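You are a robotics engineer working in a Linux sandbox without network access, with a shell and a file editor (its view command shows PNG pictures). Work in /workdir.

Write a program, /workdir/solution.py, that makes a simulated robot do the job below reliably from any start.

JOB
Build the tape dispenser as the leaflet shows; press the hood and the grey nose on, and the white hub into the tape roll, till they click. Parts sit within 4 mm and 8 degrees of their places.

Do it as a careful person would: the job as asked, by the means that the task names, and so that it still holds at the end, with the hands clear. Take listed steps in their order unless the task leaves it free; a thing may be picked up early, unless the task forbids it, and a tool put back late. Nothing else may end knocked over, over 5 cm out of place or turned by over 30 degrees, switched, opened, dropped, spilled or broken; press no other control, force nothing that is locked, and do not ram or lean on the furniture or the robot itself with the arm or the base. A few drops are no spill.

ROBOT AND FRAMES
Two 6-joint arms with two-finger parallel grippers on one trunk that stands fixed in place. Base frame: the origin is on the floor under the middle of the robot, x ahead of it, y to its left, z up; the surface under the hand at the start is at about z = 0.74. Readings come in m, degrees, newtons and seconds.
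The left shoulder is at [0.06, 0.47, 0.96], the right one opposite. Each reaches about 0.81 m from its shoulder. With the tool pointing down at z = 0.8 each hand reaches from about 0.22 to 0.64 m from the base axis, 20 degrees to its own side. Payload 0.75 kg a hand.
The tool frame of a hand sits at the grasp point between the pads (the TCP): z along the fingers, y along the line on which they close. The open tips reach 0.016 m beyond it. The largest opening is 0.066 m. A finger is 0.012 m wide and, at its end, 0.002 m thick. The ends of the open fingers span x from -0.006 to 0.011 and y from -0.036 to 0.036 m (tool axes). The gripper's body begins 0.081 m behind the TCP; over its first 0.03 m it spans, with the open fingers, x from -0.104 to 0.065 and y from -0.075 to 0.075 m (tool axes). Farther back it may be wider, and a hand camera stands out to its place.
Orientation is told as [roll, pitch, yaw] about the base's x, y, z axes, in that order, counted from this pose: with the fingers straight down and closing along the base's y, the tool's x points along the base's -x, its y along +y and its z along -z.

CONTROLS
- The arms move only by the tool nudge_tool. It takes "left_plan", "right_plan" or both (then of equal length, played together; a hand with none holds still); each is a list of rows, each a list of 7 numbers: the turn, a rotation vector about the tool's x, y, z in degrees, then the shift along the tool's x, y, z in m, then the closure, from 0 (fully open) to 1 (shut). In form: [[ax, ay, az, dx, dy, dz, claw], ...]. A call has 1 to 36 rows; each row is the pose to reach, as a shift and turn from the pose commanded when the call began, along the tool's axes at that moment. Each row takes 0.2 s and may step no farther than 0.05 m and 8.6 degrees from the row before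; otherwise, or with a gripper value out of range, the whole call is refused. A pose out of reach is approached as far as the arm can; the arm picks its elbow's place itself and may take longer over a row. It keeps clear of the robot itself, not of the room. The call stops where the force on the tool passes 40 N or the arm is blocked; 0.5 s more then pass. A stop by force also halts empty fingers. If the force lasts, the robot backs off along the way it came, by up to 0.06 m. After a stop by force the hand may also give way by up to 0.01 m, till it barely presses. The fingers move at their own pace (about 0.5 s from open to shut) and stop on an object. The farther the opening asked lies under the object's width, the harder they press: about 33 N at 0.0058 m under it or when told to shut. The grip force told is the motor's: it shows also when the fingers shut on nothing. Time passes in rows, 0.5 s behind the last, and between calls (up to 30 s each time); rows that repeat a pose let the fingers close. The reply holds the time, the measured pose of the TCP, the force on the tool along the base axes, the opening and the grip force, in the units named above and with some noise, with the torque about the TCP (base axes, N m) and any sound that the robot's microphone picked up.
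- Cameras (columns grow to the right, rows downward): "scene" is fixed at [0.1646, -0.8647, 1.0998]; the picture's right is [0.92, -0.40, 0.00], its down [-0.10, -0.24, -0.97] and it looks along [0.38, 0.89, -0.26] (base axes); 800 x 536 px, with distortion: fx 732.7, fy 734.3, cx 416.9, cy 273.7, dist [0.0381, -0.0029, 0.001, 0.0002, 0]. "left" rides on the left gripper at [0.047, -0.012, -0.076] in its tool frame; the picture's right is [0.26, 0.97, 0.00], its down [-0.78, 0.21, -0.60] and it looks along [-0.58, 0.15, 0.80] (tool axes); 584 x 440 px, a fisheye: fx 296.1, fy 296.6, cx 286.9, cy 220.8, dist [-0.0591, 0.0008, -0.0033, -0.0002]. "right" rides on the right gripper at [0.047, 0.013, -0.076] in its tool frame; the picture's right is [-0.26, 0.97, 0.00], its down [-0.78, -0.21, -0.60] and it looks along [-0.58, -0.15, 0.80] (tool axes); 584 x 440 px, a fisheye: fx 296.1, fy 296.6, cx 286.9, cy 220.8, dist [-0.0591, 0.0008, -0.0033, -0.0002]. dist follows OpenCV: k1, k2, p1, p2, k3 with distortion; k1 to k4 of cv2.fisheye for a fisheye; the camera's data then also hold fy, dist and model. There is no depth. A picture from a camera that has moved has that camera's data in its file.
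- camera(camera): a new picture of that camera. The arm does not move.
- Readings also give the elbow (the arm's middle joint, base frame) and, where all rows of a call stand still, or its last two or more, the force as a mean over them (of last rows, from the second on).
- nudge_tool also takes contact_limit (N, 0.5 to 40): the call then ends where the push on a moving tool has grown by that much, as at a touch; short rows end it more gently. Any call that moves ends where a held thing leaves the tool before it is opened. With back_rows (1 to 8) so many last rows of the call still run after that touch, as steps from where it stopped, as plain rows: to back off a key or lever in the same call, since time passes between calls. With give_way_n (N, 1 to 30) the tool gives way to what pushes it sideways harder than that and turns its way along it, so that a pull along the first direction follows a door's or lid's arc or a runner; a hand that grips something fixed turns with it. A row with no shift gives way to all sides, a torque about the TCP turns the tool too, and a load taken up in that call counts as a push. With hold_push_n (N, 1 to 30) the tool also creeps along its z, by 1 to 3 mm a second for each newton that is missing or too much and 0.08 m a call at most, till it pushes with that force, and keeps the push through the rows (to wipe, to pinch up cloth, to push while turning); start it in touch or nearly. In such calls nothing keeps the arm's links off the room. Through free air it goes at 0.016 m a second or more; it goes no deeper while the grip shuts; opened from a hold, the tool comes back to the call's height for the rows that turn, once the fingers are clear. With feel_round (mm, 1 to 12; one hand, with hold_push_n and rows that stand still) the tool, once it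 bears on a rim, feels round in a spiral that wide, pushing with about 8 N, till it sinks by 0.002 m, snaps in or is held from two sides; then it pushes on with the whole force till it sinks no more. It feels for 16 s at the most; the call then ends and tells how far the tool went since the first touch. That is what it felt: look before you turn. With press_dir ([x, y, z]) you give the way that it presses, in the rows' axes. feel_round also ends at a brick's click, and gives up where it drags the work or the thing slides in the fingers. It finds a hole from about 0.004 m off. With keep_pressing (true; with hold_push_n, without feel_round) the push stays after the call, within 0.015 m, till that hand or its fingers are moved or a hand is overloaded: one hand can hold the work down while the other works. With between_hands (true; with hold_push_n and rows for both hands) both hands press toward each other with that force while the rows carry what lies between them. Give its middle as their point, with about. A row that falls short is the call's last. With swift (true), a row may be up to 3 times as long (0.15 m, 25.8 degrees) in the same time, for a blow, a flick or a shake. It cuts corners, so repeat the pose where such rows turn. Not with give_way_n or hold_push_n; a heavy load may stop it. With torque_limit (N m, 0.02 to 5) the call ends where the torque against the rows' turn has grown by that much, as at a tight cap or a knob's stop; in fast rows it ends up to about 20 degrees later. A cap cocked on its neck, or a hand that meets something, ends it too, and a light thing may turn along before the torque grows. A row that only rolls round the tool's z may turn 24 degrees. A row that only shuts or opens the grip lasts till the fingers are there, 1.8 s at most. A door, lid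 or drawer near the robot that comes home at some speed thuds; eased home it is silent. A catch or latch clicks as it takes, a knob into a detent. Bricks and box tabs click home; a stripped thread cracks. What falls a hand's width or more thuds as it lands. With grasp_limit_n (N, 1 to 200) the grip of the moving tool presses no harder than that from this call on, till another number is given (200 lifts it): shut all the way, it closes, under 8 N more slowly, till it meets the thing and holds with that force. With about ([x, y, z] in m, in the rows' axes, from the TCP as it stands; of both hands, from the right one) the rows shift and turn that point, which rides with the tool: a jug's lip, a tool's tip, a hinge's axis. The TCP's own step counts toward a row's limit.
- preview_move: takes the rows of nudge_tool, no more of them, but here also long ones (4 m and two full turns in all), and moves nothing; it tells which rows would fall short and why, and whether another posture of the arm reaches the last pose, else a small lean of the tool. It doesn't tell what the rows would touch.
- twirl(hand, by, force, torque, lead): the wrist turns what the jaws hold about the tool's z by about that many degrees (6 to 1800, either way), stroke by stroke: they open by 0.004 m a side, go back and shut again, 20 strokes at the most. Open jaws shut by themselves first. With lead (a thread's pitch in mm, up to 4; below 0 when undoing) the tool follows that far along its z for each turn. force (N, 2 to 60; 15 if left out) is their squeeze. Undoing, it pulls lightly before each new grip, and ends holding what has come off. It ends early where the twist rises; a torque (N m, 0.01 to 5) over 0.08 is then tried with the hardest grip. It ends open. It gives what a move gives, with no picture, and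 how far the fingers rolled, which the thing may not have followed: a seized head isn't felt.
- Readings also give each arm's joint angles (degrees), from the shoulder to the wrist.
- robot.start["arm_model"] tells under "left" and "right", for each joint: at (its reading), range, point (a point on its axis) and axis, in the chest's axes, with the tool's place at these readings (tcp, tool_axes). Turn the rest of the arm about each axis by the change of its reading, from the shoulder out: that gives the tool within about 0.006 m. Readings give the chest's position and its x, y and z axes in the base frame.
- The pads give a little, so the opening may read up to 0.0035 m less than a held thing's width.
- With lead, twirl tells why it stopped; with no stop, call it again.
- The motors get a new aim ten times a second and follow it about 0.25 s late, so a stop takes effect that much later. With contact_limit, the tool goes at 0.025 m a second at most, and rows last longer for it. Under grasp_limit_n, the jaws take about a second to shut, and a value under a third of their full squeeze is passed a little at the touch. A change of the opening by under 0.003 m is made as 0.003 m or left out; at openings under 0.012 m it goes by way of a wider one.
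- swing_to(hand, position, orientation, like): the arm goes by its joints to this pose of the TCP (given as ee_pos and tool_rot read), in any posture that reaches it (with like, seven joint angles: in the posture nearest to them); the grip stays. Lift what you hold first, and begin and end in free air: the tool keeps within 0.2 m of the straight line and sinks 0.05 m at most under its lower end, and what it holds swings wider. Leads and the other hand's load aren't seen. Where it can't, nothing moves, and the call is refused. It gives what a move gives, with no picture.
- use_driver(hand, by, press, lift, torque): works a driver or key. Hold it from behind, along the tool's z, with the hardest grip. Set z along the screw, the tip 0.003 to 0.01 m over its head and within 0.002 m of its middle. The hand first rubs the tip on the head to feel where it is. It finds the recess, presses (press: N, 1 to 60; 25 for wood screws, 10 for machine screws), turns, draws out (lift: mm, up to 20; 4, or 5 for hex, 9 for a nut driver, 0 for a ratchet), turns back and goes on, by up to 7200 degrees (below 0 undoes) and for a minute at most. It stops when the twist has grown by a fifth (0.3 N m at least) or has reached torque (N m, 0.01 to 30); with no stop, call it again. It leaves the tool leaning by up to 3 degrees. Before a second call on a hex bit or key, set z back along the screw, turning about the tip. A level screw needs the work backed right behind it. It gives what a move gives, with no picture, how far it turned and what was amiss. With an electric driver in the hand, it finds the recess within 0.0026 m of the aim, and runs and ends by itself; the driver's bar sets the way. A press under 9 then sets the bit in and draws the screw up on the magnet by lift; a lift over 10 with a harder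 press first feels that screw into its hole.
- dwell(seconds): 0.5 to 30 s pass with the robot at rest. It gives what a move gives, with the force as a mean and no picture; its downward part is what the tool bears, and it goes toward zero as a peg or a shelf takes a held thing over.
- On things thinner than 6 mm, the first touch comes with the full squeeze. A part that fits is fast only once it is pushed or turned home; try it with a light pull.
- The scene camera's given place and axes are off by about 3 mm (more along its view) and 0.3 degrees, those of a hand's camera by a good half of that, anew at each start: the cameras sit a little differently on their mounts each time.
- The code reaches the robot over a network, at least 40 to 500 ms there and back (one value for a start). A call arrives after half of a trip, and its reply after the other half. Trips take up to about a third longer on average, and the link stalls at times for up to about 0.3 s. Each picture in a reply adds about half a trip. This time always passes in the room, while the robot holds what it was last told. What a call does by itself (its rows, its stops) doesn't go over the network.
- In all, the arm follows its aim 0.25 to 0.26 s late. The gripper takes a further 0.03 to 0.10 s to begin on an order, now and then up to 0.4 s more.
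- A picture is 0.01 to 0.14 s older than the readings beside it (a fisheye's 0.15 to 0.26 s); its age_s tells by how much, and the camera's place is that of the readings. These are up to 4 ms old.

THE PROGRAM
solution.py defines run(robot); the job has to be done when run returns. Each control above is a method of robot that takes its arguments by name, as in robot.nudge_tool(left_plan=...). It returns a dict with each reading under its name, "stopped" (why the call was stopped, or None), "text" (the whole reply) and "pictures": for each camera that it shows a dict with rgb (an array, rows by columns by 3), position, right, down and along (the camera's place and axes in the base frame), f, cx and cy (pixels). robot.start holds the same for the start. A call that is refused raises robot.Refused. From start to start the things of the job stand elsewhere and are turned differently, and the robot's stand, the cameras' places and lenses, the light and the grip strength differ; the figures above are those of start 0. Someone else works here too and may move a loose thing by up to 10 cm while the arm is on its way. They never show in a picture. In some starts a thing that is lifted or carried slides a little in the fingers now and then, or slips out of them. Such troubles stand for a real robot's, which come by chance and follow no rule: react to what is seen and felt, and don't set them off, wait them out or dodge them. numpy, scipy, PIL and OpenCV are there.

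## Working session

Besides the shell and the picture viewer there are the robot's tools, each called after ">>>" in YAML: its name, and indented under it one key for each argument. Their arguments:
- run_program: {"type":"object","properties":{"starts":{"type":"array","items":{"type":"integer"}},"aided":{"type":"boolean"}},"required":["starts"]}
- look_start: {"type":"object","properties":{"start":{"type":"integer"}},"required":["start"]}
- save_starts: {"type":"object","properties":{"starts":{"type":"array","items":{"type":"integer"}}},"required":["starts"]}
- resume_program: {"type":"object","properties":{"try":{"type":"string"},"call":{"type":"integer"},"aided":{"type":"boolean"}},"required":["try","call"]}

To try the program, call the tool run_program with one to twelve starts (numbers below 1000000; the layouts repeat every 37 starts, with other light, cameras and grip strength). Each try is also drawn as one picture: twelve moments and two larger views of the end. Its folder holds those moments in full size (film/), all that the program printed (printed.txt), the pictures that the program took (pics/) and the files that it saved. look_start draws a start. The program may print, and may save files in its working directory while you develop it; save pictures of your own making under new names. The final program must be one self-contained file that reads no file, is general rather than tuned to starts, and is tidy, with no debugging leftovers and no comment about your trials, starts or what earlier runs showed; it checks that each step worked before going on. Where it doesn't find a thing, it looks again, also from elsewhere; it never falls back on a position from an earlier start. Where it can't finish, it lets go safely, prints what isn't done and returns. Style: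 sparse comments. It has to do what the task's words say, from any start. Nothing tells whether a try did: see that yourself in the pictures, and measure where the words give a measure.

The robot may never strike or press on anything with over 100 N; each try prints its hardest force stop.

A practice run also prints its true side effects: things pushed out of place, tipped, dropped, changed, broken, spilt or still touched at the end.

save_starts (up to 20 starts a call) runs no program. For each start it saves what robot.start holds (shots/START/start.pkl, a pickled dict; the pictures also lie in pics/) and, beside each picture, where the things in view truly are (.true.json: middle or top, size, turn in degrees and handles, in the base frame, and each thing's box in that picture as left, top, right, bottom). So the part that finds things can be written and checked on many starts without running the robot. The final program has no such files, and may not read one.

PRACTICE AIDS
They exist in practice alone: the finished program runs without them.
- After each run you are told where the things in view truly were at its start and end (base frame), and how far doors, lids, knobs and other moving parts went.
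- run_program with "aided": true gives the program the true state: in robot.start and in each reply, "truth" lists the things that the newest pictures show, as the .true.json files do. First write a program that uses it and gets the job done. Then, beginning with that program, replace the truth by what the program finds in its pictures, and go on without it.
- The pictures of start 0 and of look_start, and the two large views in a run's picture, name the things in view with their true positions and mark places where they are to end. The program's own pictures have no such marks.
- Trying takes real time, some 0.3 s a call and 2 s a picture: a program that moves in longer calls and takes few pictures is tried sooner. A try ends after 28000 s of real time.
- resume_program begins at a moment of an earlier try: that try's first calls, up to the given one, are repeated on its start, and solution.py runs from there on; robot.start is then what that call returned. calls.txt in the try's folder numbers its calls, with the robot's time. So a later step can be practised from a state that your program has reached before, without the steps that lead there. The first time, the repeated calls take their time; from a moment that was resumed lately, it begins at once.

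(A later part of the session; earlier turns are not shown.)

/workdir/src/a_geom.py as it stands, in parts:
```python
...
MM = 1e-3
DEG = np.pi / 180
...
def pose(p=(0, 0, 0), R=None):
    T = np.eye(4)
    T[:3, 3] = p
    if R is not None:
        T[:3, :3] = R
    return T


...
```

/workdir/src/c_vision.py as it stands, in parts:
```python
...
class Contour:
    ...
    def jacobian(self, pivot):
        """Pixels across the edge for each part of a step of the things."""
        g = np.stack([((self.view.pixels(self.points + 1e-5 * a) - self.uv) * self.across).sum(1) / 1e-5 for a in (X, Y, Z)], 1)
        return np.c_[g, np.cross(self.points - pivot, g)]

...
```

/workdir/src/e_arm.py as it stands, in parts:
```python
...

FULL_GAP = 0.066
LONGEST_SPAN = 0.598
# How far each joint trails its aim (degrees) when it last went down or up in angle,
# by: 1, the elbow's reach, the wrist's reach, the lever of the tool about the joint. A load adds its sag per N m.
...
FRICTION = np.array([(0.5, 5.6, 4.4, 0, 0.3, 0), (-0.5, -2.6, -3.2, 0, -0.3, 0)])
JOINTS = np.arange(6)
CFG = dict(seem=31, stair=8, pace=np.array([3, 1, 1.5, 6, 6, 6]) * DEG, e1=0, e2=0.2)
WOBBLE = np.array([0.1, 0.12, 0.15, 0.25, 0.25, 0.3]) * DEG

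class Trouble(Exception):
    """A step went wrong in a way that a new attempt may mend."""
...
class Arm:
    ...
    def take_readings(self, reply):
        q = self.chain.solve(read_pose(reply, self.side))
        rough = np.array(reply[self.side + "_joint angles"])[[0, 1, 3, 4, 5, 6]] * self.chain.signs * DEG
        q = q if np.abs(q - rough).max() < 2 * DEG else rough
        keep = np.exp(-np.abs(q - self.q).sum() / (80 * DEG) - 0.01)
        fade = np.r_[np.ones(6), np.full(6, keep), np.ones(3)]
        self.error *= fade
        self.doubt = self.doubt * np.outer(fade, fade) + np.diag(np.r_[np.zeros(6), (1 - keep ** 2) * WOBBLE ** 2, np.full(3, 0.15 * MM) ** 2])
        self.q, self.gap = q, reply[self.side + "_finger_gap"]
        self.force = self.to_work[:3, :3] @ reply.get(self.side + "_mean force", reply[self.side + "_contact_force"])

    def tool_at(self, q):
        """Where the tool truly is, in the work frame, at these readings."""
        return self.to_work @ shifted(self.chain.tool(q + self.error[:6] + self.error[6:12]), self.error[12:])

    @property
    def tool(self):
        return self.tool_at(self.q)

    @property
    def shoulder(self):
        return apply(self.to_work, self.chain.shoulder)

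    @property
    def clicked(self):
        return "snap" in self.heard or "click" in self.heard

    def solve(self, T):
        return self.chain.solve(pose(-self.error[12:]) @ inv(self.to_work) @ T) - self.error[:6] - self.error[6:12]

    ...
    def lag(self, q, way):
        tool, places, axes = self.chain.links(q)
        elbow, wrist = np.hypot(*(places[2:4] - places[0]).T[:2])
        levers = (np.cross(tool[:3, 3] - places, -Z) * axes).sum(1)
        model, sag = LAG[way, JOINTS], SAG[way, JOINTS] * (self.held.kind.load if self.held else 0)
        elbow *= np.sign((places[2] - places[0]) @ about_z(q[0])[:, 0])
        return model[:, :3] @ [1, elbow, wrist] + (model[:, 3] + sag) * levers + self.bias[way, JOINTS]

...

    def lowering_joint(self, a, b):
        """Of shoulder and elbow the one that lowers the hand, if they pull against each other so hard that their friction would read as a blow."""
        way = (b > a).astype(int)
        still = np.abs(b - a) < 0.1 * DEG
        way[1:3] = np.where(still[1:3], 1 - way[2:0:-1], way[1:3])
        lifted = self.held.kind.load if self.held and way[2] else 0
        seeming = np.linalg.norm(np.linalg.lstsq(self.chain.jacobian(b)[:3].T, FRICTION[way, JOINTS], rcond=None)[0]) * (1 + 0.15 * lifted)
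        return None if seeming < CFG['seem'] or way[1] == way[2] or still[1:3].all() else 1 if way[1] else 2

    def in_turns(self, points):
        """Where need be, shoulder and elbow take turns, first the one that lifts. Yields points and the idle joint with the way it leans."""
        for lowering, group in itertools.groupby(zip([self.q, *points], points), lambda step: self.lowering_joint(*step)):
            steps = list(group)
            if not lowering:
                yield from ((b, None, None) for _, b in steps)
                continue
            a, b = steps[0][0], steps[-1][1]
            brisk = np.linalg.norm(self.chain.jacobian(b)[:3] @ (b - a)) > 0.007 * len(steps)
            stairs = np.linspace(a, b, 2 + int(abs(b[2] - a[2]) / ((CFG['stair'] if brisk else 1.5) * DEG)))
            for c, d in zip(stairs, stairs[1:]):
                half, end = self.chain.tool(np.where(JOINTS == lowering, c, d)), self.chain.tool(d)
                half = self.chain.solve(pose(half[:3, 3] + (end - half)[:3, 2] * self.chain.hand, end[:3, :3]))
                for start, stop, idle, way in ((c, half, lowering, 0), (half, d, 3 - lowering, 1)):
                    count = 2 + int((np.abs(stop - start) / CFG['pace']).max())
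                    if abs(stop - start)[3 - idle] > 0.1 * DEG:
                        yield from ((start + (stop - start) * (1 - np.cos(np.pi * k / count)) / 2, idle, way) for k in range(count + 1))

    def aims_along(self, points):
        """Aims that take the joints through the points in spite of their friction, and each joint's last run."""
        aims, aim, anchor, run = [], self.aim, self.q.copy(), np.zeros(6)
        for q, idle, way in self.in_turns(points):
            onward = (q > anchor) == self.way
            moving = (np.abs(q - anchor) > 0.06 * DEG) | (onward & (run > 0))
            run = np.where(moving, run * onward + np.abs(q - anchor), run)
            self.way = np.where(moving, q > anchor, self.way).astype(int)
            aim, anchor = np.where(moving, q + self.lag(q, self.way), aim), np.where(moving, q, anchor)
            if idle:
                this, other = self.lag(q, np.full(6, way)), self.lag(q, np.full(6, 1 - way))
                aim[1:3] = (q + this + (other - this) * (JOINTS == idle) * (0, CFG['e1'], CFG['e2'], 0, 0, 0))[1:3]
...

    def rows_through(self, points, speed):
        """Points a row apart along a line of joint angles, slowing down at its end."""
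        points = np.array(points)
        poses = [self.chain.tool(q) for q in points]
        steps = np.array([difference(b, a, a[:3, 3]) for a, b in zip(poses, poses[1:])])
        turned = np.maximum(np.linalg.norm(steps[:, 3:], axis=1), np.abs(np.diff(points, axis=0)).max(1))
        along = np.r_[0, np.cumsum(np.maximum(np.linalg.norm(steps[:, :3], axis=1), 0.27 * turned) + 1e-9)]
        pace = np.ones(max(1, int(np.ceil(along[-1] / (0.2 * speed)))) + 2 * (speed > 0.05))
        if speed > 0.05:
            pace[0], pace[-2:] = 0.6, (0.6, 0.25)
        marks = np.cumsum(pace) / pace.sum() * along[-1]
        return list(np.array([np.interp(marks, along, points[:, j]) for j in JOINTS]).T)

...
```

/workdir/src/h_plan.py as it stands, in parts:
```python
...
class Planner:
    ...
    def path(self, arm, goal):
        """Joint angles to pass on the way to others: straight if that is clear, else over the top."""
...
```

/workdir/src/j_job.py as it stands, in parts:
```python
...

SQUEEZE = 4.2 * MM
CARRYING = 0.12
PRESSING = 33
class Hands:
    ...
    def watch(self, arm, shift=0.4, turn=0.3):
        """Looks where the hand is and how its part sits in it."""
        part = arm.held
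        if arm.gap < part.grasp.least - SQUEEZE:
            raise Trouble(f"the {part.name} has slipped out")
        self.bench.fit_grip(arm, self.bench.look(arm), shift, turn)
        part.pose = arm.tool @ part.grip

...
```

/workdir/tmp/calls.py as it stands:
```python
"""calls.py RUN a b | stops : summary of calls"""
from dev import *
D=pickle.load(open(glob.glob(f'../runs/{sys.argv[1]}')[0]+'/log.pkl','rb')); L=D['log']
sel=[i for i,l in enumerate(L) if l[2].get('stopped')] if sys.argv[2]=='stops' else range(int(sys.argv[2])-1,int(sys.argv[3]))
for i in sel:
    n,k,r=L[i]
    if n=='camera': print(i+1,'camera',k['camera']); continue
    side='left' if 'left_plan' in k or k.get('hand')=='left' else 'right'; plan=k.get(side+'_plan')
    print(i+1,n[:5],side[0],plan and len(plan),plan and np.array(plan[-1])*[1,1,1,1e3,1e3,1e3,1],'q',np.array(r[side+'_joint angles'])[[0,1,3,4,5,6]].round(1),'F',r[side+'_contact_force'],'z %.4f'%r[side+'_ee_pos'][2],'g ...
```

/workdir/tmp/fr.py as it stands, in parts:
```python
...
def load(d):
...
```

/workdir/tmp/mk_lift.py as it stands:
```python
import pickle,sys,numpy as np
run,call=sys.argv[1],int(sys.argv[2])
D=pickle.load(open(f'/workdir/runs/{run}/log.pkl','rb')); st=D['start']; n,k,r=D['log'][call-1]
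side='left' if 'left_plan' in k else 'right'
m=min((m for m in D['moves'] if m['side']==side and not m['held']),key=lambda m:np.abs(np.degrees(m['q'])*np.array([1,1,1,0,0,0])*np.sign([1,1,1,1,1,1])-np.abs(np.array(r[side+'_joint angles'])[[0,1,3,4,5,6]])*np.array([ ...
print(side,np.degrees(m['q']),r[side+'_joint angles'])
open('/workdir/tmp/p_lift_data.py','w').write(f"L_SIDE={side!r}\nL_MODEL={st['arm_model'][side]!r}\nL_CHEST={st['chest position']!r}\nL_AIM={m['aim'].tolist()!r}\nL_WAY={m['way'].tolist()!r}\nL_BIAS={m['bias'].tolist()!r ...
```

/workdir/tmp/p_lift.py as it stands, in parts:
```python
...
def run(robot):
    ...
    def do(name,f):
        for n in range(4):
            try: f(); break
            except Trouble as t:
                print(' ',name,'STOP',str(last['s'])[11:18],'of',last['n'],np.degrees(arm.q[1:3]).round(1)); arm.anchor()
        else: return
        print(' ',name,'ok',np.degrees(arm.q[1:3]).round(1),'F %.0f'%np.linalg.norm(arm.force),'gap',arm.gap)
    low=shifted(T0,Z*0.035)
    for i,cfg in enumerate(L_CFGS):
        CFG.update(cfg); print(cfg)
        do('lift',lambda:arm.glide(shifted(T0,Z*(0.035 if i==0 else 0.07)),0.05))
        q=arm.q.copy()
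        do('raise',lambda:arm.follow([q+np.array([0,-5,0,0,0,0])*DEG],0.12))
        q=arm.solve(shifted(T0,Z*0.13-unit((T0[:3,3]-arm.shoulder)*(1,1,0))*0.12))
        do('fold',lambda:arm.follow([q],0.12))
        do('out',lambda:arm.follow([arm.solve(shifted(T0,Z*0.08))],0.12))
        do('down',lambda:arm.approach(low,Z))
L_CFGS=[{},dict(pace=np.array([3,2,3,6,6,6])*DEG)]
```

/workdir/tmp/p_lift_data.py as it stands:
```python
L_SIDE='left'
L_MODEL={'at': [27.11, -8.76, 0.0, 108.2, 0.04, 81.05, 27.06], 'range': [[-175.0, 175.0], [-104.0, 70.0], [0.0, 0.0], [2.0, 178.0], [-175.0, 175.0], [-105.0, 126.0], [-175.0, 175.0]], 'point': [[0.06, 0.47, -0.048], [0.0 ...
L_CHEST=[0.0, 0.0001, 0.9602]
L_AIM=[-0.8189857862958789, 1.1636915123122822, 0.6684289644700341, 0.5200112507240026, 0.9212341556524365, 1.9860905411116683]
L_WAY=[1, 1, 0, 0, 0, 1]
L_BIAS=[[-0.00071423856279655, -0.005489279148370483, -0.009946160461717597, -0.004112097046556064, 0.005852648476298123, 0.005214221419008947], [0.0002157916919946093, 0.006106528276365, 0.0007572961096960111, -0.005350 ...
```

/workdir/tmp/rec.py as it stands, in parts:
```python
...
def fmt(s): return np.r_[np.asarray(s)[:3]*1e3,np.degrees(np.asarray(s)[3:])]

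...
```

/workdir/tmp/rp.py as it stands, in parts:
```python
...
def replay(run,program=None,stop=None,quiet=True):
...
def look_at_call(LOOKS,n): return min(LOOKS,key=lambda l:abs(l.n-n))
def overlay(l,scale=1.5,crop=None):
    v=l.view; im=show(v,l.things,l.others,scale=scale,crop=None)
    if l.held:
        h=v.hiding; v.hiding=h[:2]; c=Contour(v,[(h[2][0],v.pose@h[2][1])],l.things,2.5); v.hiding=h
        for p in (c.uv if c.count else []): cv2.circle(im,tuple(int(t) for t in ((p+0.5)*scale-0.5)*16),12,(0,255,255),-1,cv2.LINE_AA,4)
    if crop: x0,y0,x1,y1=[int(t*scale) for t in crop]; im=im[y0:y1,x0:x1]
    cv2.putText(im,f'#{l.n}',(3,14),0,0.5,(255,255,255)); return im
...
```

View /workdir/runs/016_start1/film.png

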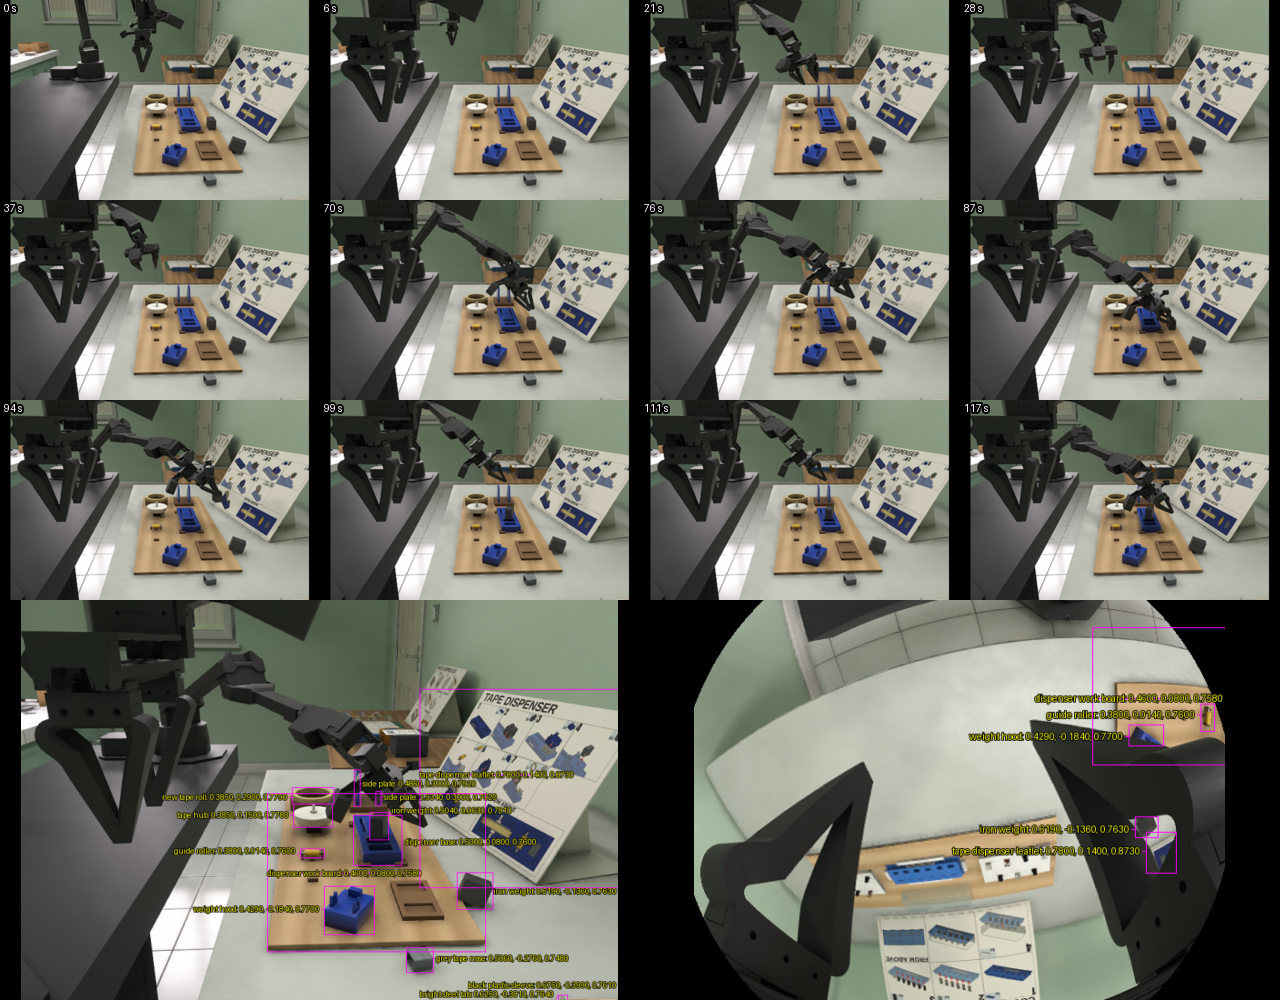

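```bash
cd /workdir/tmp && grep -v "^Trying\|TROUBLE\|route" ../runs/015_start1/trace.txt | sed -n 10,30p | cut -c1-150; grep -n "route" ../runs/015_start1/trace.txt | head -3; python3 calls.py 015_start1 62 72 150 | cut -c1-260; ls ../runs/015_start1/pics | sed -n 10,22p; grep -n "slip\|fallen" ../runs/015_*/trace.txt | head; python3 - <<'E'
import cv2,glob,numpy as np
fs=sorted(glob.glob('/workdir/runs/015_start1/pics/*_left.png'))
print(fs[:14])
E
```

```text
#15/p6 nose candidates [(np.float64(0.99), 0.65, array([   6., -356.,   -1.])), (np.float64(1.16), 0.43, array([   7., -359.,    3.])), (np.float64(0.
#21/p8  inspect weight 2 (np.float64(1.39), 0.92, 275, array([  -0.06,    0.04,   -0.08,    0.09,   -0.  , -179.73]))
#25/p9   confirm 0.94 138 [-0.12  0.09  0.18  0.01 -0.18 -0.06] loc 0.67
#28/p10   at grasp [ 0.28 -2.49  0.24 -0.29  0.01  0.12]
#32/p11   at grasp [ 0.25  1.18 -0.39 -0.47 -0.24 -0.18]
#34/p12   grip 0.84 171  [-0.53  0.16  0.65  0.55 -0.54  0.45] loc 0.55 gap 0.0394
The weight has fallen.
#73/p14  inspect weight 2 (np.float64(0.11), 0.04, 206, array([-12.28, -18.08, -17.61,   5.55,  20.49,  12.69]))
#77/p16 survey left 0.143 0.313 1
#77/p16 weight candidates [(np.float64(0.85), 0.69, array([-97.,  42.,  20.])), (np.float64(0.05), 0.11, array([ -98., -337.,   12.])), (np.float64(-0
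#83/p18  inspect weight 2 (np.float64(0.9), 0.78, 195, array([  0.11,  -0.52,   0.28, -90.78, 124.71,  92.75]))
#86/p19   confirm 0.61 172 [-0.07 -0.64  0.47 -1.13 -0.62  0.05] loc 0.54
#89/p20   at grasp [-0.29  0.29  1.7  -0.08 -0.45 -0.04]
#93/p21   at grasp [-2.53  1.46 -0.06 -0.01 -0.08 -0.28]
#97/p22   at grasp [-0.85 -0.1   0.48 -0.13 -0.09  0.22]
#98/p22   askew True 0.0354
#99/p23   grip 0.46 164 SLID [-3.3   3.69  3.71 -1.24 -3.33  0.52] loc 0.55 gap 0.0354
#101/p24   grip 0.59 185  [ 0.12  0.31  0.02 -0.24 -0.01 -0.49] loc 0.52 gap 0.0354
#108/p25   grip 0.82 184 SLID [ 0.68 -0.02  0.04  0.58  4.47  0.27] loc 0.58 gap 0.0354
#113/p26   confirm 0.93 154 [-1.1  -0.21  0.2  -0.27 -0.25 -0.35] loc 0.55
#117/p27   confirm 0.97 121 [ 0.86 -0.15 -0.5   0.15  0.17  0.07] loc 0.57
12:#21/p8 weight route 3.9 0 [('left', 40, False, 'seat', 40)]
19:#37/p12 weight route 0.6 1 [('left', 40, False, 'seat', 40)]
22:#41/p12 weight route 0.6 1 [('left', 40, False, 'seat', 40)]
62 swing l None None q [  47.    63.5   42.4  -23.6   57.1 -118.3] F [-7.3, 7.7, 0.8] z 0.7807 gap 0.0394  
63 nudge l 8 [  -9.48    8.44   -4.59   84.84   24.23 -130.65    1.  ] q [  46.9   53.    42.5  -23.5   57.1 -118.2] F [15.8, -16.9, -5.9] z 0.8999 gap 0.0394  
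64 nudge l 22 [  20.9   -33.54 -137.72  -30.57  -16.71  -17.03    1.  ] q [ 37.7  44.7  57.2  19.2  53.2 -10.2] F [17.9, -14.5, -6.1] z 0.8968 gap 0.0394  
65 nudge l 21 [  26.95   16.45 -131.24  -17.84   -1.75  -55.58    1.  ] q [30.6 37.1 69.7 53.6 49.5 76. ] F [3.1, -1.3, 0.6] z 0.9526 gap 0.0 thud stopped in row 18 (left hand): the held thing left the tool; the commanded pose is now the measured one
66 nudge l 3 [0. 0. 0. 0. 0. 0. 1.] q [30.6 37.1 69.7 53.6 49.5 76. ] F [3.0, -1.7, 0.7] z 0.9525 gap 0.0 thud 
67 swing l None None q [30.6 37.3 69.7 53.4 49.5 76.2] F [0.8, -0.7, 3.4] z 0.9494 gap 0.0  
68 nudge l 9 [-15.45 -23.69  41.68 -39.38  59.18  64.59   0.  ] q [41.6 44.  64.6 14.  50.5 68.7] F [-15.2, 13.8, 1.6] z 0.8565 gap 0.0659  
69 camera left
70 nudge l 4 [  7.09  -1.57   1.37   4.6  -39.61 -69.2    0.  ] q [41.7 39.1 64.9 13.9 50.2 68.4] F [6.0, -6.0, -6.3] z 0.9072 gap 0.0659  
71 nudge l 15 [ -2.12  25.56 -97.5  -63.87   8.28   9.25   0.  ] q [ 28.7  41.3  67.1  53.5  49.8 127. ] F [3.1, -1.6, 4.4] z 0.9240 gap 0.0659  
72 nudge l 4 [ -0.4   -3.52  -2.55 -36.16 -18.8   30.36   0.  ] q [ 28.6  46.3  67.   53.7  49.4 127. ] F [-7.6, 4.0, 3.4] z 0.8715 gap 0.0659  
008_left.png
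012_left.json
012_left.png
015_left.json
015_left.png
017_left.json
017_left.png
020_left.json
020_left.png
023_left.json
023_left.png
028_left.json
028_left.png
../runs/015_start1/trace.txt:40:The weight has fallen.
../runs/015_start28/trace.txt:51:The weight has fallen.
['/workdir/runs/015_start1/pics/000_left.png', '/workdir/runs/015_start1/pics/005_left.png', '/workdir/runs/015_start1/pics/008_left.png', '/workdir/runs/015_start1/pics/012_left.png', '/workdir/runs/015_start1/pics/015_left.png', '/workdir/runs/015_start1/pics/017_left.png', '/workdir/runs/015_start1/pics/020_left.png', '/workdir/runs/015_start1/pics/023_left.png', '/workdir/runs/015_start1/pics/028_left.png', '/workdir/runs/015_start1/pics/033_left.png', '/workdir/runs/015_start1/pics/037_left.png', '/workdir/runs/015_start1/pics/042_left.png', '/workdir/runs/015_start1/pics/044_left.png', '/workdir/runs/015_start1/pics/088_left.png']
```

```bash
cd /workdir/tmp && python3 - <<'E'
import cv2,glob,numpy as np
a=[cv2.imread(f'/workdir/runs/015_start1/pics/{n}_left.png') for n in('042','044')]
import os
fs=sorted(glob.glob('/workdir/runs/015_start28/pics/*_left.png'))
print([os.path.basename(f) for f in fs[:16]])
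E
sed -n 10,56p ../runs/015_start28/trace.txt | cut -c1-150; cat rp.py
```

```text
['000_left.png', '007_left.png', '009_left.png', '013_left.png', '016_left.png', '020_left.png', '023_left.png', '027_left.png', '032_left.png', '039_left.png', '043_left.png', '048_left.png', '050_left.png', '066_left.png', '071_left.png', '298_left.png']
#17/p6 nose candidates [(np.float64(1.05), 0.54, array([-149., -197.,   12.])), (np.float64(0.38), 0.32, array([102., 110.,   8.])), (np.float64(0.49)
#24/p8  inspect weight 2 (np.float64(1.55), 0.92, 296, array([  0.18,   0.  ,  -0.05,  -0.  ,   0.  , 179.85]))
#24/p8 weight route 10.1 0 [('left', 36, False, 'board', 35), ('right', 40, False, 'seat', 45)]
#29/p9   confirm 0.92 152 [ 0.14 -0.07 -0.05 -0.01  0.11 -0.26] loc 0.76
#32/p10   at grasp [ 2.67  0.44 -0.03  0.08  0.22 -0.11]
#36/p11   at grasp [-1.32  0.45 -0.58 -0.37 -0.33  0.3 ]
#38/p12   grip 0.8 148  [-0.02  0.11  0.01  0.57  0.03  0.  ] loc 0.59 gap 0.0355
Trying again, as the left arm was stopped on its way.
#39/p12 TROUBLE the left arm was stopped on its way
#41/p12 weight route 6.2 1 [('left', 36, False, 'board', 35), ('right', 40, False, 'seat', 45)]
Trying again, as the left arm was stopped on its way.
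#43/p12 TROUBLE the left arm was stopped on its way
#44/p12 weight route 6.2 1 [('left', 36, False, 'board', 35), ('right', 40, False, 'seat', 45)]
#50/p13   grip 0.77 146  [ 0.53  0.04  0.51 -0.07  0.76  0.09] loc 0.66 gap 0.0355
#55/p14   confirm 0.85 107 [-0.3  -0.71  0.14  0.22 -0.4   0.4 ] loc 0.67
#55/p14 weight route 3.1 0 [('right', 40, False, 'seat', 45)]
#59/p15   confirm 0.96 124 [-0.37  0.33 -0.26 -0.09  0.72  0.01] loc 0.54
#62/p16   at grasp [ 0.72  1.5   0.08 -0.03 -0.29  0.19]
#66/p17   at grasp [ 1.58  1.18 -0.19 -0.22 -0.03  0.05]
#68/p18   grip 0.84 126  [-0.29 -0.04 -0.56  0.43 -0.52  0.59] loc 0.55 gap 0.0396
#70/p19   grip 0.85 123  [-0.12 -0.04  0.04  0.06 -0.05  0.  ] loc 0.47 gap 0.0396
#70/p19 weight route 0.5 1 [('right', 40, False, 'seat', 46)]
#77/p20   grip 0.73 178  [ 0.22 -0.02  0.16 -0.01  0.01 -0.12] loc 0.67 gap 0.0396
#79/p21   grip 0.78 177  [-0.34 -0.33  0.58 -0.21  0.08 -0.15] loc 0.64 gap 0.0396
#79/p21   hover [-3.07 -0.92 17.38 -0.26 -0.    0.06] foot [3.08 1.02] servo [-3.57 -0.91 -0.43]
#81/p22   grip 0.77 177  [-0.08 -0.09  0.17 -0.15 -0.32 -0.22] loc 0.6 gap 0.0396
#81/p22   hover [-0.49  0.38 18.09 -0.46 -0.26  0.13] foot [0.43 0.28] servo [-1.31  0.34 -0.89]
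#82/p22   sunk [-0.35  0.82  8.71 -0.52  0.28  0.2 ] [-13.17  -6.16   3.4 ] 
#83/p22   sunk [-1.7   1.29  0.12 -0.06  0.22  0.15] [1.5  0.11 4.3 ] 
#86/p23   confirm 0.77 111 [-1.02  1.06 -0.7  -0.18 -0.57 -0.56] loc 0.64
#86/p23  seated [-0.33  0.61 -0.7  -0.18 -0.57 -0.39] False
#92/p25  inspect weight 2 (np.float64(1.28), 0.81, 341, array([  -0.14,    0.13,    0.07,  -67.77, -166.75,   -0.05]))
#92/p25 weight route 0.6 0 [('right', 40, False, 'seat', 20)]
#94/p26   confirm 0.93 108 [-0.05 -0.01  0.39  0.01  0.17  0.05] loc 0.74
#97/p27   at grasp [-0.27  1.94 -0.5  -0.22 -0.31  0.33]
#101/p28   at grasp [-0.48  0.99  0.78 -0.36 -0.1   0.11]
#103/p29   grip 0.8 166 SLID [-0.58  0.05  1.03 -2.94  0.84 -0.85] loc 0.69 gap 0.0395
#105/p30   grip 0.39 165  [-0.99 -0.14 -0.55  0.05 -0.23 -0.2 ] loc 0.73 gap 0.0402
#105/p30 weight route 0.7 1 [('right', 40, False, 'seat', 20)]
Trying again, as the right arm was stopped on its way.
#106/p30 TROUBLE the right arm was stopped on its way
The weight has fallen.
#116/p32  inspect weight 2 (np.float64(1.3), 0.83, 329, array([10.8 , -7.3 , -1.5 , -0.  ,  3.97,  1.92]))
#116/p32 weight route 0.6 0 [('right', 40, False, 'seat', 20)]
#118/p33   confirm 0.96 111 [-0.13 -0.05  0.3  -0.04  0.01  0.04] loc 0.73
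#121/p34   at grasp [ 0.06  1.52 -0.63 -0.04  0.16  0.24]
#125/p35   at grasp [ 0.77  1.27  0.62 -0.32  0.09  0.26]
"""replay(run, program=None): replays a run offline with that run's own solution.py (or current src + program); LOOKS holds every hand picture"""
from dev import *
import io,contextlib
def replay(run,program=None,stop=None,quiet=True):
    R=Replay(run,stop); G={'__name__':'x'}
    code=open(R.dir+'/solution.py').read() if program is None else ''.join(open(f).read() for f in sorted(glob.glob('/workdir/src/*.py'))+['/workdir/tmp/rec.py',program])
    exec(compile(code,'sol','exec'),G); G['Recorder'].save=lambda s,**k:None
    LOOKS=[]; B=G['Bench']; old=B.locate
    def locate(self,arm,view,*a,**k):
        G['bench']=self; guess=view.pose; r=old(self,arm,view,*a,**k); LOOKS.append(types.SimpleNamespace(view=view,things=self.things(),others=self.clutter(arm),arm=arm,n=R.n,guess=guess,q=arm.q,held=arm.held)); return r
    B.locate=locate
    try:
        with contextlib.redirect_stdout(io.StringIO() if quiet else sys.stdout): G['run'](R)
    except EndOfLog: pass
    except Exception as e: print('replay error',repr(e))
    return G,LOOKS
def look_at_call(LOOKS,n): return min(LOOKS,key=lambda l:abs(l.n-n))
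def overlay(l,scale=1.5,crop=None):
    v=l.view; im=show(v,l.things,l.others,scale=scale,crop=None)
    if l.held:
        h=v.hiding; v.hiding=h[:2]; c=Contour(v,[(h[2][0],v.pose@h[2][1])],l.things,2.5); v.hiding=h
        for p in (c.uv if c.count else []): cv2.circle(im,tuple(int(t) for t in ((p+0.5)*scale-0.5)*16),12,(0,255,255),-1,cv2.LINE_AA,4)
    if crop: x0,y0,x1,y1=[int(t*scale) for t in crop]; im=im[y0:y1,x0:x1]
    cv2.putText(im,f'#{l.n}',(3,14),0,0.5,(255,255,255)); return im
if __name__=='__main__':
    ns=[int(a) for a in sys.argv[2:]]; G,L=replay(sys.argv[1],stop=max(ns)+1); ims=[overlay(look_at_call(L,n),1.4 if len(ns)<3 else 1) for n in ns]
    w=2 if len(ims)<5 else 3
    ims+=[ims[0]*0]*(-len(ims)%w if len(ims)>1 else 0); cv2.imwrite('/workdir/tmp/o.png',np.vstack([np.hstack(ims[i:i+w]) for i in range(0,len(ims),w)]))
```

```bash
cd /workdir/tmp && python3 - <<'E'
import cv2,glob,numpy as np,os
fs=sorted(glob.glob('/workdir/runs/015_start28/pics/*_right.png'))
print([os.path.basename(f) for f in fs[:24]])
from rp import *
G,L=replay('015_start28',stop=107)
ims=[overlay(look_at_call(L,n),1) for n in (103,105)]
G,L=replay('015_start1',stop=36)
ims+=[overlay(look_at_call(L,n),1) for n in (32,34)]
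cv2.imwrite('o.png',np.vstack([np.hstack(ims[:2]),np.hstack(ims[2:])]))
E
python3 calls.py 015_start28 100 108 100 | cut -c1-250
```

```text
['000_right.png', '077_right.png', '080_right.png', '085_right.png', '087_right.png', '089_right.png', '099_right.png', '101_right.png', '103_right.png', '109_right.png', '111_right.png', '115_right.png', '118_right.png', '121_right.png', '125_right.png', '127_right.png', '130_right.png', '137_right.png', '142_right.png', '144_right.png', '147_right.png', '152_right.png', '154_right.png', '156_right.png']
100 nudge r 4 [-0.4  -0.19 -0.13 -4.49  0.85 15.95  0.18] q [ 34.9  47.7  71.3  17.8  42.3 136.6] F [-14.8, -12.2, 3.8] z 0.7886 gap 0.0536  
101 camera right
102 nudge r 3 [0. 0. 0. 0. 0. 0. 1.] q [ 34.9  47.8  71.2  17.8  42.2 136.5] F [-14.7, -10.5, 3.1] z 0.7888 gap 0.0395  
103 camera right
104 nudge r 4 [ -1.5    2.74  -0.56  33.3    4.31 -59.72   1.  ] q [ 34.9  43.9  69.9  16.6  46.3 138.2] F [-1.5, -2.0, -7.5] z 0.8313 gap 0.0402  
105 camera right
106 nudge r 5 [ -2.48   4.34  -1.06  29.15   5.46 -45.76   1.  ] q [ 34.9  43.6  69.8  16.6  46.2 138.3] F [-5.2, -3.4, -0.2] z 0.8351 gap 0.0  stopped in row 1 (right hand): the held thing left the tool; the commanded pose is now the measured 
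107 nudge r 3 [0. 0. 0. 0. 0. 0. 1.] q [ 34.9  43.6  69.8  16.6  46.2 138.3] F [-4.9, -2.0, 0.0] z 0.8352 gap 0.0  
108 swing r None None q [ 34.9  44.   69.8  16.6  46.2 138.3] F [0.7, -0.6, 4.4] z 0.8312 gap 0.0  
```

View /workdir/tmp/o.png

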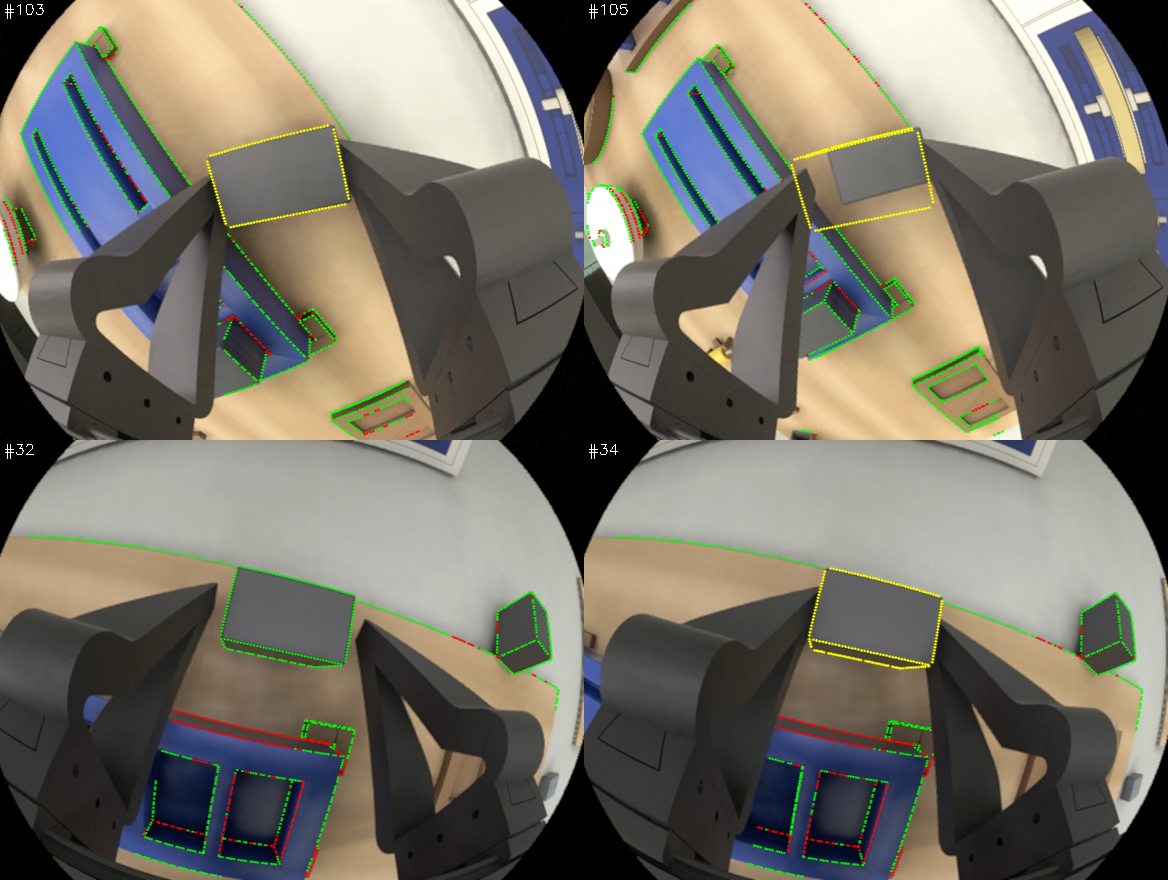

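```bash
cd /workdir/tmp && python3 - <<'E'
import pickle,glob,numpy as np
D=pickle.load(open('../runs/015_start28/log.pkl','rb'))
for i in (101,103,105,106): 
    r=D['log'][i][2]; print(i+1,r['time'],r['right_finger_gap'],r['right_finger_force'],r.get('heard'))
for d in sorted(glob.glob('../runs/01[2-5]*')):
    D=pickle.load(open(d+'/log.pkl','rb')); ev=[]; F=[]
    last={}
    for i,(n,k,r) in enumerate(D['log']):
        if n!='nudge_tool': continue
        s='left' if 'left_plan' in k else 'right'
        if k[s+'_plan'][-1][6]==1 and r[s+'_finger_gap']>0.002:
            F.append(r[s+'_finger_force'])
            if s in last and (abs(r[s+'_finger_gap']-last[s][0])>0.00025 or abs(r[s+'_finger_force']-last[s][1])>5): ev.append((i+1,last[s],r[s+'_finger_gap'],r[s+'_finger_force']))
            last[s]=(r[s+'_finger_gap'],r[s+'_finger_force'])
        else: last.pop(s,None)
    print(d[-11:],np.percentile(F,[0,50,100]) if F else '',ev[:5])
E
grep -h SLID ../runs/01[45]*/trace.txt | cut -c1-120 | head -40
```

```text
102 249.3 0.0395 32.1 None
104 251.3 0.0402 0.0 None
106 253.2 0.0 24.6 None
107 254.5 0.0 24.9 None
/012_start4 [32.4 32.9 33.5] []
013_start10 [26.4 27.1 27.6] []
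013_start30 [32.2 33.  33.8] []
/013_start4 [32.3 33.  33.8] []
/014_start0 [32.4 33.  33.7] []
014_start10 [26.1 27.  27.7] []
014_start16 [29.5 30.  30.8] []
014_start23 [29.3 30.  30.8] []
/015_start0 [32.2 33.  33.7] []
/015_start1 [32.1 33.  33.8] [(292, (0.0243, 33.1), 0.0246, 32.9), (293, (0.0246, 32.9), 0.0243, 33.5)]
015_start13 [32.3 33.  33.7] []
015_start16 [29.1 30.  30.8] []
015_start23 [29.2 30.  30.7] []
015_start26 [28.  28.9 29.8] [(159, (0.0238, 28.5), 0.0234, 29.2)]
015_start28 [ 0.  32.  32.8] [(104, (0.0395, 32.1), 0.0402, 0.0)]
/015_start6 [32.3  33.05 33.8 ] []
#36/p12   grip 0.81 101 SLID [-1.75 -2.16  1.61  0.48 -2.88 -2.03] loc 0.71 gap 0.0236
#74/p14   grip 0.61 126 SLID [-0.1  -0.68  0.07 -0.75 -1.52  1.95] loc 0.67 gap 0.0236
#105/p23   grip 0.79 120 SLID [-0.64  0.24  1.14 -3.8   1.81 -1.9 ] loc 0.76 gap 0.0394
#184/p48   grip 0.73 202 SLID [ 0.55  0.12  0.18 -0.93  3.74 -0.14] loc 0.75 gap 0.0244
#189/p49   grip 0.77 165 SLID [-0.26 -0.1  -0.61  0.96 -3.93  0.55] loc 0.7 gap 0.0244
#223/p58   grip 0.72 75 SLID [-0.18 -0.28  0.43 -0.89  0.26  0.84] loc 0.76 gap 0.0126
#41/p12   grip 0.79 120 SLID [-1.06  0.19  0.56 -3.54 -2.15 -1.55] loc 0.72 gap 0.0396
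#47/p14   grip 0.78 125 SLID [-0.53  0.2   2.44  1.18  2.31  0.41] loc 0.62 gap 0.0396
#147/p43   grip 0.6 147 SLID [-3.55 -0.85  5.56 -1.18  4.61 -0.13] loc 0.61 gap 0.0244
#154/p45   grip 0.63 134 SLID [ 1.8   0.23 -4.34  4.5  -0.83  1.67] loc 0.63 gap 0.0244
#187/p53   grip 0.51 94 SLID [ 0.08  0.06  0.24 -0.2  -3.44 -1.07] loc 0.67 gap 0.0126
#118/p25   grip 0.55 179 SLID [-0.13  0.5   1.16  1.11 -1.51  1.22] loc 0.55 gap 0.0395
#80/p13   grip 0.88 105 SLID [-0.04  0.33 -0.8  -1.7  -4.22 -1.49] loc 0.74 gap 0.0237
#132/p28   grip 0.85 120 SLID [0.51 0.06 0.18 1.02 5.16 0.23] loc 0.67 gap 0.0397
#139/p30   grip 0.84 120 SLID [-1.17  0.6   0.93 -1.27 -4.79 -0.4 ] loc 0.58 gap 0.0397
#141/p31   grip 0.66 120 SLID [-0.55  0.35  0.31 -2.02 -1.38 -1.39] loc 0.48 gap 0.0397
#143/p32   grip 0.82 120 SLID [ 0.73 -0.16 -0.24  0.91  2.37  0.73] loc 0.53 gap 0.0397
#152/p34   grip 0.82 120 SLID [ 0.03 -0.11  0.19  0.81 -0.89  0.56] loc 0.63 gap 0.0397
#154/p35   grip 0.66 120 SLID [-0.53  0.31  0.24 -1.76 -1.34 -1.31] loc 0.51 gap 0.0397
#84/p13   grip 0.63 112 SLID [-1.57 -1.2   0.04  1.98 -6.19  2.62] loc 0.74 gap 0.0236
#86/p14   grip 0.56 138 SLID [-0.84 -0.86  2.15  3.89  0.7   2.78] loc 0.74 gap 0.0236
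#109/p21   grip 0.9 120 SLID [-0.36 -0.62  2.53 -0.27  3.26 -0.17] loc 0.77 gap 0.0394
#119/p26   grip 0.89 163 SLID [-0.33 -0.46  1.91 -0.91 -1.   -0.24] loc 0.64 gap 0.0394
#342/p97   grip 0.57 179 SLID [ 1.25 -0.31 -0.19  0.39  6.32 -0.3 ] loc 0.67 gap 0.0046
#344/p98   grip 0.81 168 SLID [-1.46  0.17  0.16 -0.69 -5.49 -0.  ] loc 0.69 gap 0.0046
#99/p23   grip 0.46 164 SLID [-3.3   3.69  3.71 -1.24 -3.33  0.52] loc 0.55 gap 0.0354
#108/p25   grip 0.82 184 SLID [ 0.68 -0.02  0.04  0.58  4.47  0.27] loc 0.58 gap 0.0354
#258/p71   grip 0.71 173 SLID [ -1.34   0.21  -1.7    0.72 -14.95  -0.09] loc 0.74 gap 0.0243
#296/p83   grip 0.61 158 SLID [-2.35 -0.58 -0.23 -0.04 13.6   0.32] loc 0.48 gap 0.0243
#312/p87   grip 0.65 243 SLID [ 3.58  0.23 -5.54 -2.12 14.54 -0.91] loc 0.8 gap 0.0243
#367/p103   grip 0.51 109 SLID [-0.47 -0.03  0.28 -0.09  2.51 -0.52] loc 0.56 gap 0.0127
#423/p120   grip 0.59 190 SLID [-0.87  0.51  2.92  0.77  1.57  0.13] loc 0.57 gap 0.0054
#138/p40   grip 0.46 188 SLID [-0.7   1.01  4.3   0.35  5.4   0.17] loc 0.62 gap 0.0243
#144/p41   grip 0.62 169 SLID [ 0.38 -0.45 -0.78 -0.85  0.41  0.85] loc 0.61 gap 0.0243
#289/p85   grip 0.69 171 SLID [-0.5   0.2   0.05  1.67  3.16  0.01] loc 0.61 gap 0.0046
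#155/p25   grip 0.75 177 SLID [-0.88  0.46  0.94  0.95  0.33  0.58] loc 0.56 gap 0.0395
#284/p63   grip 0.73 87 SLID [ 0.27  0.14 -0.81 -0.06 -1.15 -0.8 ] loc 0.71 gap 0.0126
#373/p94   grip 0.78 174 SLID [-0.45 -0.14 -0.61  0.42  2.28  0.38] loc 0.66 gap 0.0048
#86/p14   grip 0.85 133 SLID [ 0.13  0.06 -0.2  -0.02 -2.   -0.35] loc 0.71 gap 0.0237
#277/p68   grip 0.64 76 SLID [-0.03 -0.07 -0.04 -0.17 -0.29  0.93] loc 0.61 gap 0.0126
```

```bash
cd /workdir && python3 - <<'E'
s=open('src/e_arm.py').read()
a=s.index('    def lowering_joint(self, a, b):'); b=s.index('    def rows_through(')
new='''    def lowering_joint(self, a, b):
        """Of shoulder and elbow the one that lowers the hand, if they pull so against each other that their friction would read as a blow."""
        way, still = (b > a).astype(int), np.abs(b - a)[1:3] < 0.1 * DEG
        way[1:3] = np.where(still, 1 - way[2:0:-1], way[1:3])
        lifted = self.held.kind.load if self.held and way[2] else 0
        seeming = np.linalg.norm(np.linalg.lstsq(self.chain.jacobian(b)[:3].T, FRICTION[way, JOINTS], rcond=None)[0]) * (1 + 0.15 * lifted)
        return None if seeming < 29 or way[1] == way[2] or still.all() else 1 if way[1] else 2

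    def in_turns(self, points):
        """Where need be, shoulder and elbow take turns: first the one that lifts, then the other. The idle one goes a little along."""
        for lowering, group in itertools.groupby(zip([self.q, *points], points), lambda step: self.lowering_joint(*step)):
            starts, ends = zip(*group)
            if not lowering:
                yield from ends
                continue
            a, b = starts[0], ends[-1]
            brisk = np.linalg.norm(self.chain.jacobian(b)[:3] @ (b - a)) > 0.007 * len(ends)
            stairs = np.linspace(a, b, 2 + int(abs(b[2] - a[2]) / ((8 if brisk else 2) * DEG)))
            for c, d in zip(stairs, stairs[1:]):
                top, end = self.chain.tool(np.where(JOINTS == lowering, c, d) - GOING_ALONG), self.chain.tool(d)
                top = self.chain.solve(pose(top[:3, 3] + (end - top)[:3, 2] * self.chain.hand, end[:3, :3]))
                for start, stop in ((c - GOING_ALONG / 2, top), (top + GOING_ALONG / 2, d)):
                    ramp = np.linspace(0, np.pi, 3 + int((np.abs(stop - start) / GENTLE_PACE).max()))
                    yield from start + (stop - start) * (1 - np.cos(ramp))[:, None] / 2

    def aims_along(self, points):
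        """Aims that take the joints through the points in spite of their friction, and each joint's last run."""
        aims, aim, anchor, run = [], self.aim, self.q.copy(), np.zeros(6)
        for q in self.in_turns(points):
            onward = (q > anchor) == self.way
            moving = (np.abs(q - anchor) > 0.06 * DEG) | (onward & (run > 0))
            run = np.where(moving, run * onward + np.abs(q - anchor), run)
            self.way = np.where(moving, q > anchor, self.way).astype(int)
            aim, anchor = np.where(moving, q + self.lag(q, self.way), aim), np.where(moving, q, anchor)
            aims.append(aim)
        return aims, run

'''
s=s[:a]+new+s[b:]
s=s.replace("CFG = dict(seem=31, stair=8, pace=np.array([3, 1, 1.5, 6, 6, 6]) * DEG, e1=0, e2=0.2)\n","GOING_ALONG = np.array([0, 0.35, 0.55, 0, 0, 0]) * DEG\nGENTLE_PACE = np.array([2.5, 1.2, 1.8, 6, 6, 6]) * DEG\n")
s=s.replace("""        self.q, self.gap = q, reply[self.side + "_finger_gap"]
""","""        self.q, self.gap, self.squeeze = q, reply[self.side + "_finger_gap"], reply[self.side + "_finger_force"]
""")
s=s.replace("""    def solve(self, T):
        return self.chain.solve(pose(-self""","""    @property
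    def has_lost(self):
        return self.gap < self.held.grasp.least - SQUEEZE or self.squeeze < 5

    def solve(self, T):
        return self.chain.solve(pose(-self""")
s=s.replace("FULL_GAP = 0.066\n","FULL_GAP = 0.066\nSQUEEZE = 4.2 * MM\n")
open('src/e_arm.py','w').write(s)
s=open('src/j_job.py').read()
s=s.replace("SQUEEZE = 4.2 * MM\n","")
s=s.replace("        if arm.gap < part.grasp.least - SQUEEZE:\n            raise Trouble(f\"the {part.name} has slipped out\")","        if arm.has_lost:\n            raise Trouble(f\"the {part.name} has slipped out\")")
open('src/j_job.py','w').write(s)
s=open('tmp/p_lift.py').read()
s=s.replace("CFG.update(cfg); print(cfg)","globals()['GENTLE_PACE']=np.array([2.5,1.2,1.8,6,6,6])*DEG*cfg; print(cfg)").replace("L_CFGS=[{},dict(pace=np.array([3,2,3,6,6,6])*DEG)]","L_CFGS=[1,1.7,2.5]")
s=s.replace("print(' ',name,'ok',np.degrees(arm.q[1:3]).round(1),","print(' ',name,'ok',np.degrees(arm.q[1:3]).round(1),fmt(arm.last_miss)[:3].round(1),")
open('tmp/p_lift.py','w').write(s)
E
python3 tmp/mk_lift.py 015_start16 36;  ./build.sh tmp/rec.py <(echo "MOVES=[]") tmp/p_lift_data.py tmp/p_lift.py
```

```text
right [ 32.58593331  65.34859113  48.71448072  36.32784106  17.10060065
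 -29.46182088] [32.6, 65.4, 0.0, 48.7, 36.1, 17.1, -29.1]
2220 solution.py
```

>>> resume_program:
  try: "015_start16"
  call: 36

```text
start 16: the program ran to its end; ended at 245 s after 43 calls; force stops 14, the hardest at 40 N; side effects: td weight1 is still touched; td weight1 does not stay where it was left; picture: runs/017_start16/film.png
truly, at the start (base frame, m): side plate middle [0.536, 0.25, 0.792], turned -90.0 degrees; iron weight middle [0.683, 0.122, 0.752], turned -22.0 degrees; side plate middle [0.584, 0.25, 0.792], turned -90.0 degrees; iron weight middle [0.664, -0.035, 0.763], turned 128.0 degrees; guide roller middle [0.43, -0.036, 0.76], turned -90.0 degrees; tape hub middle [0.435, 0.1, 0.778], turned -90.0 degrees; weight hood middle [0.398, -0.237, 0.77], turned 99.0 degrees; grey tape nose middle [0.401, 0.003, 0.757], turned 92.0 degrees; new tape roll middle [0.435, 0.24, 0.779], turned -90.0 degrees; dispenser work board middle [0.51, 0.03, 0.758], turned -90.0 degrees; dispenser base middle [0.55, 0.03, 0.76], turned -90.0 degrees
truly, at the end (base frame, m): side plate middle [0.536, 0.25, 0.792], turned -90.0 degrees; iron weight middle [0.683, 0.122, 0.752], turned -22.0 degrees; side plate middle [0.584, 0.25, 0.792], turned -90.0 degrees; iron weight middle [0.665, -0.034, 0.803], turned 127.0 degrees; guide roller middle [0.43, -0.035, 0.76], turned -90.0 degrees; tape hub middle [0.435, 0.1, 0.778], turned -90.0 degrees; weight hood middle [0.398, -0.237, 0.77], turned 99.0 degrees; grey tape nose middle [0.401, 0.003, 0.757], turned 95.0 degrees; new tape roll middle [0.435, 0.24, 0.779], turned -90.0 degrees; dispenser base middle [0.55, 0.03, 0.76], turned -90.0 degrees; tape dispenser leaflet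 middle [0.832, -0.047, 0.873], turned -96.0 degrees; dispenser work board middle [0.51, 0.03, 0.758], turned -90.0 degrees
1
  lift ok [61.5 49.7] [ 1.5 -0.7 -0.4] F 7 gap 0.0235
  raise ok [56.5 49.8] [-0.4  0.1 -0.8] F 7 gap 0.0235
  fold ok [28.6 93.1] [-0.8 -0.2 -0.8] F 3 gap 0.0235
  out ok [56.7 49.9] [-0.6  0.5  1. ] F 27 gap 0.0235
  down ok [61.5 49.8] [-0.4  0.3 -1.8] F 4 gap 0.0235
1.7
  lift STOP row 6 ( of 9 [61.4 49.6]
  lift STOP row 8 ( of 8 [61.1 48.7]
  lift ok [57.9 49.6] [0.9 0.7 1.3] F 7 gap 0.0235
  raise ok [52.8 49.6] [ 1.6 -1.9  1.3] F 7 gap 0.0235
  fold ok [28.7 93. ] [-0.8 -0.1 -1.9] F 4 gap 0.0235
  out ok [56.9 49.5] [ 1.7 -0.1  2. ] F 31 gap 0.0235
  down ok [61.5 49.7] [-1.1  1.5 -1.2] F 4 gap 0.0235
2.5
  lift STOP row 6 ( of 9 [61.5 49.2]
  lift STOP row 5 ( of 8 [61.1 48.9]
  lift STOP row 6 ( of 8 [60.9 48.6]
  lift STOP row 5 ( of 8 [60.7 48.1]
  raise STOP row 5 ( of 8 [60.3 47.2]
  raise STOP row 5 ( of 8 [60.  46.4]
  raise STOP row 6 ( of 8 [59.6 45.4]
  raise STOP row 6 ( of 8 [59.4 43.9]
  fold STOP row 5 ( of 36 [59.4 43.7]
  fold STOP row 6 ( of 36 [59.1 42. ]
  fold STOP row 4 ( of 36 [58.9 42.3]
  fold STOP row 4 ( of 36 [58.9 42. ]
  out ok [57.1 50.5] [-1.8 -0.7 -6.8] F 12 gap 0.0235
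  down ok [60.8 49.9] [0.5 0.6 5.3] F 7 gap 0.0235
```

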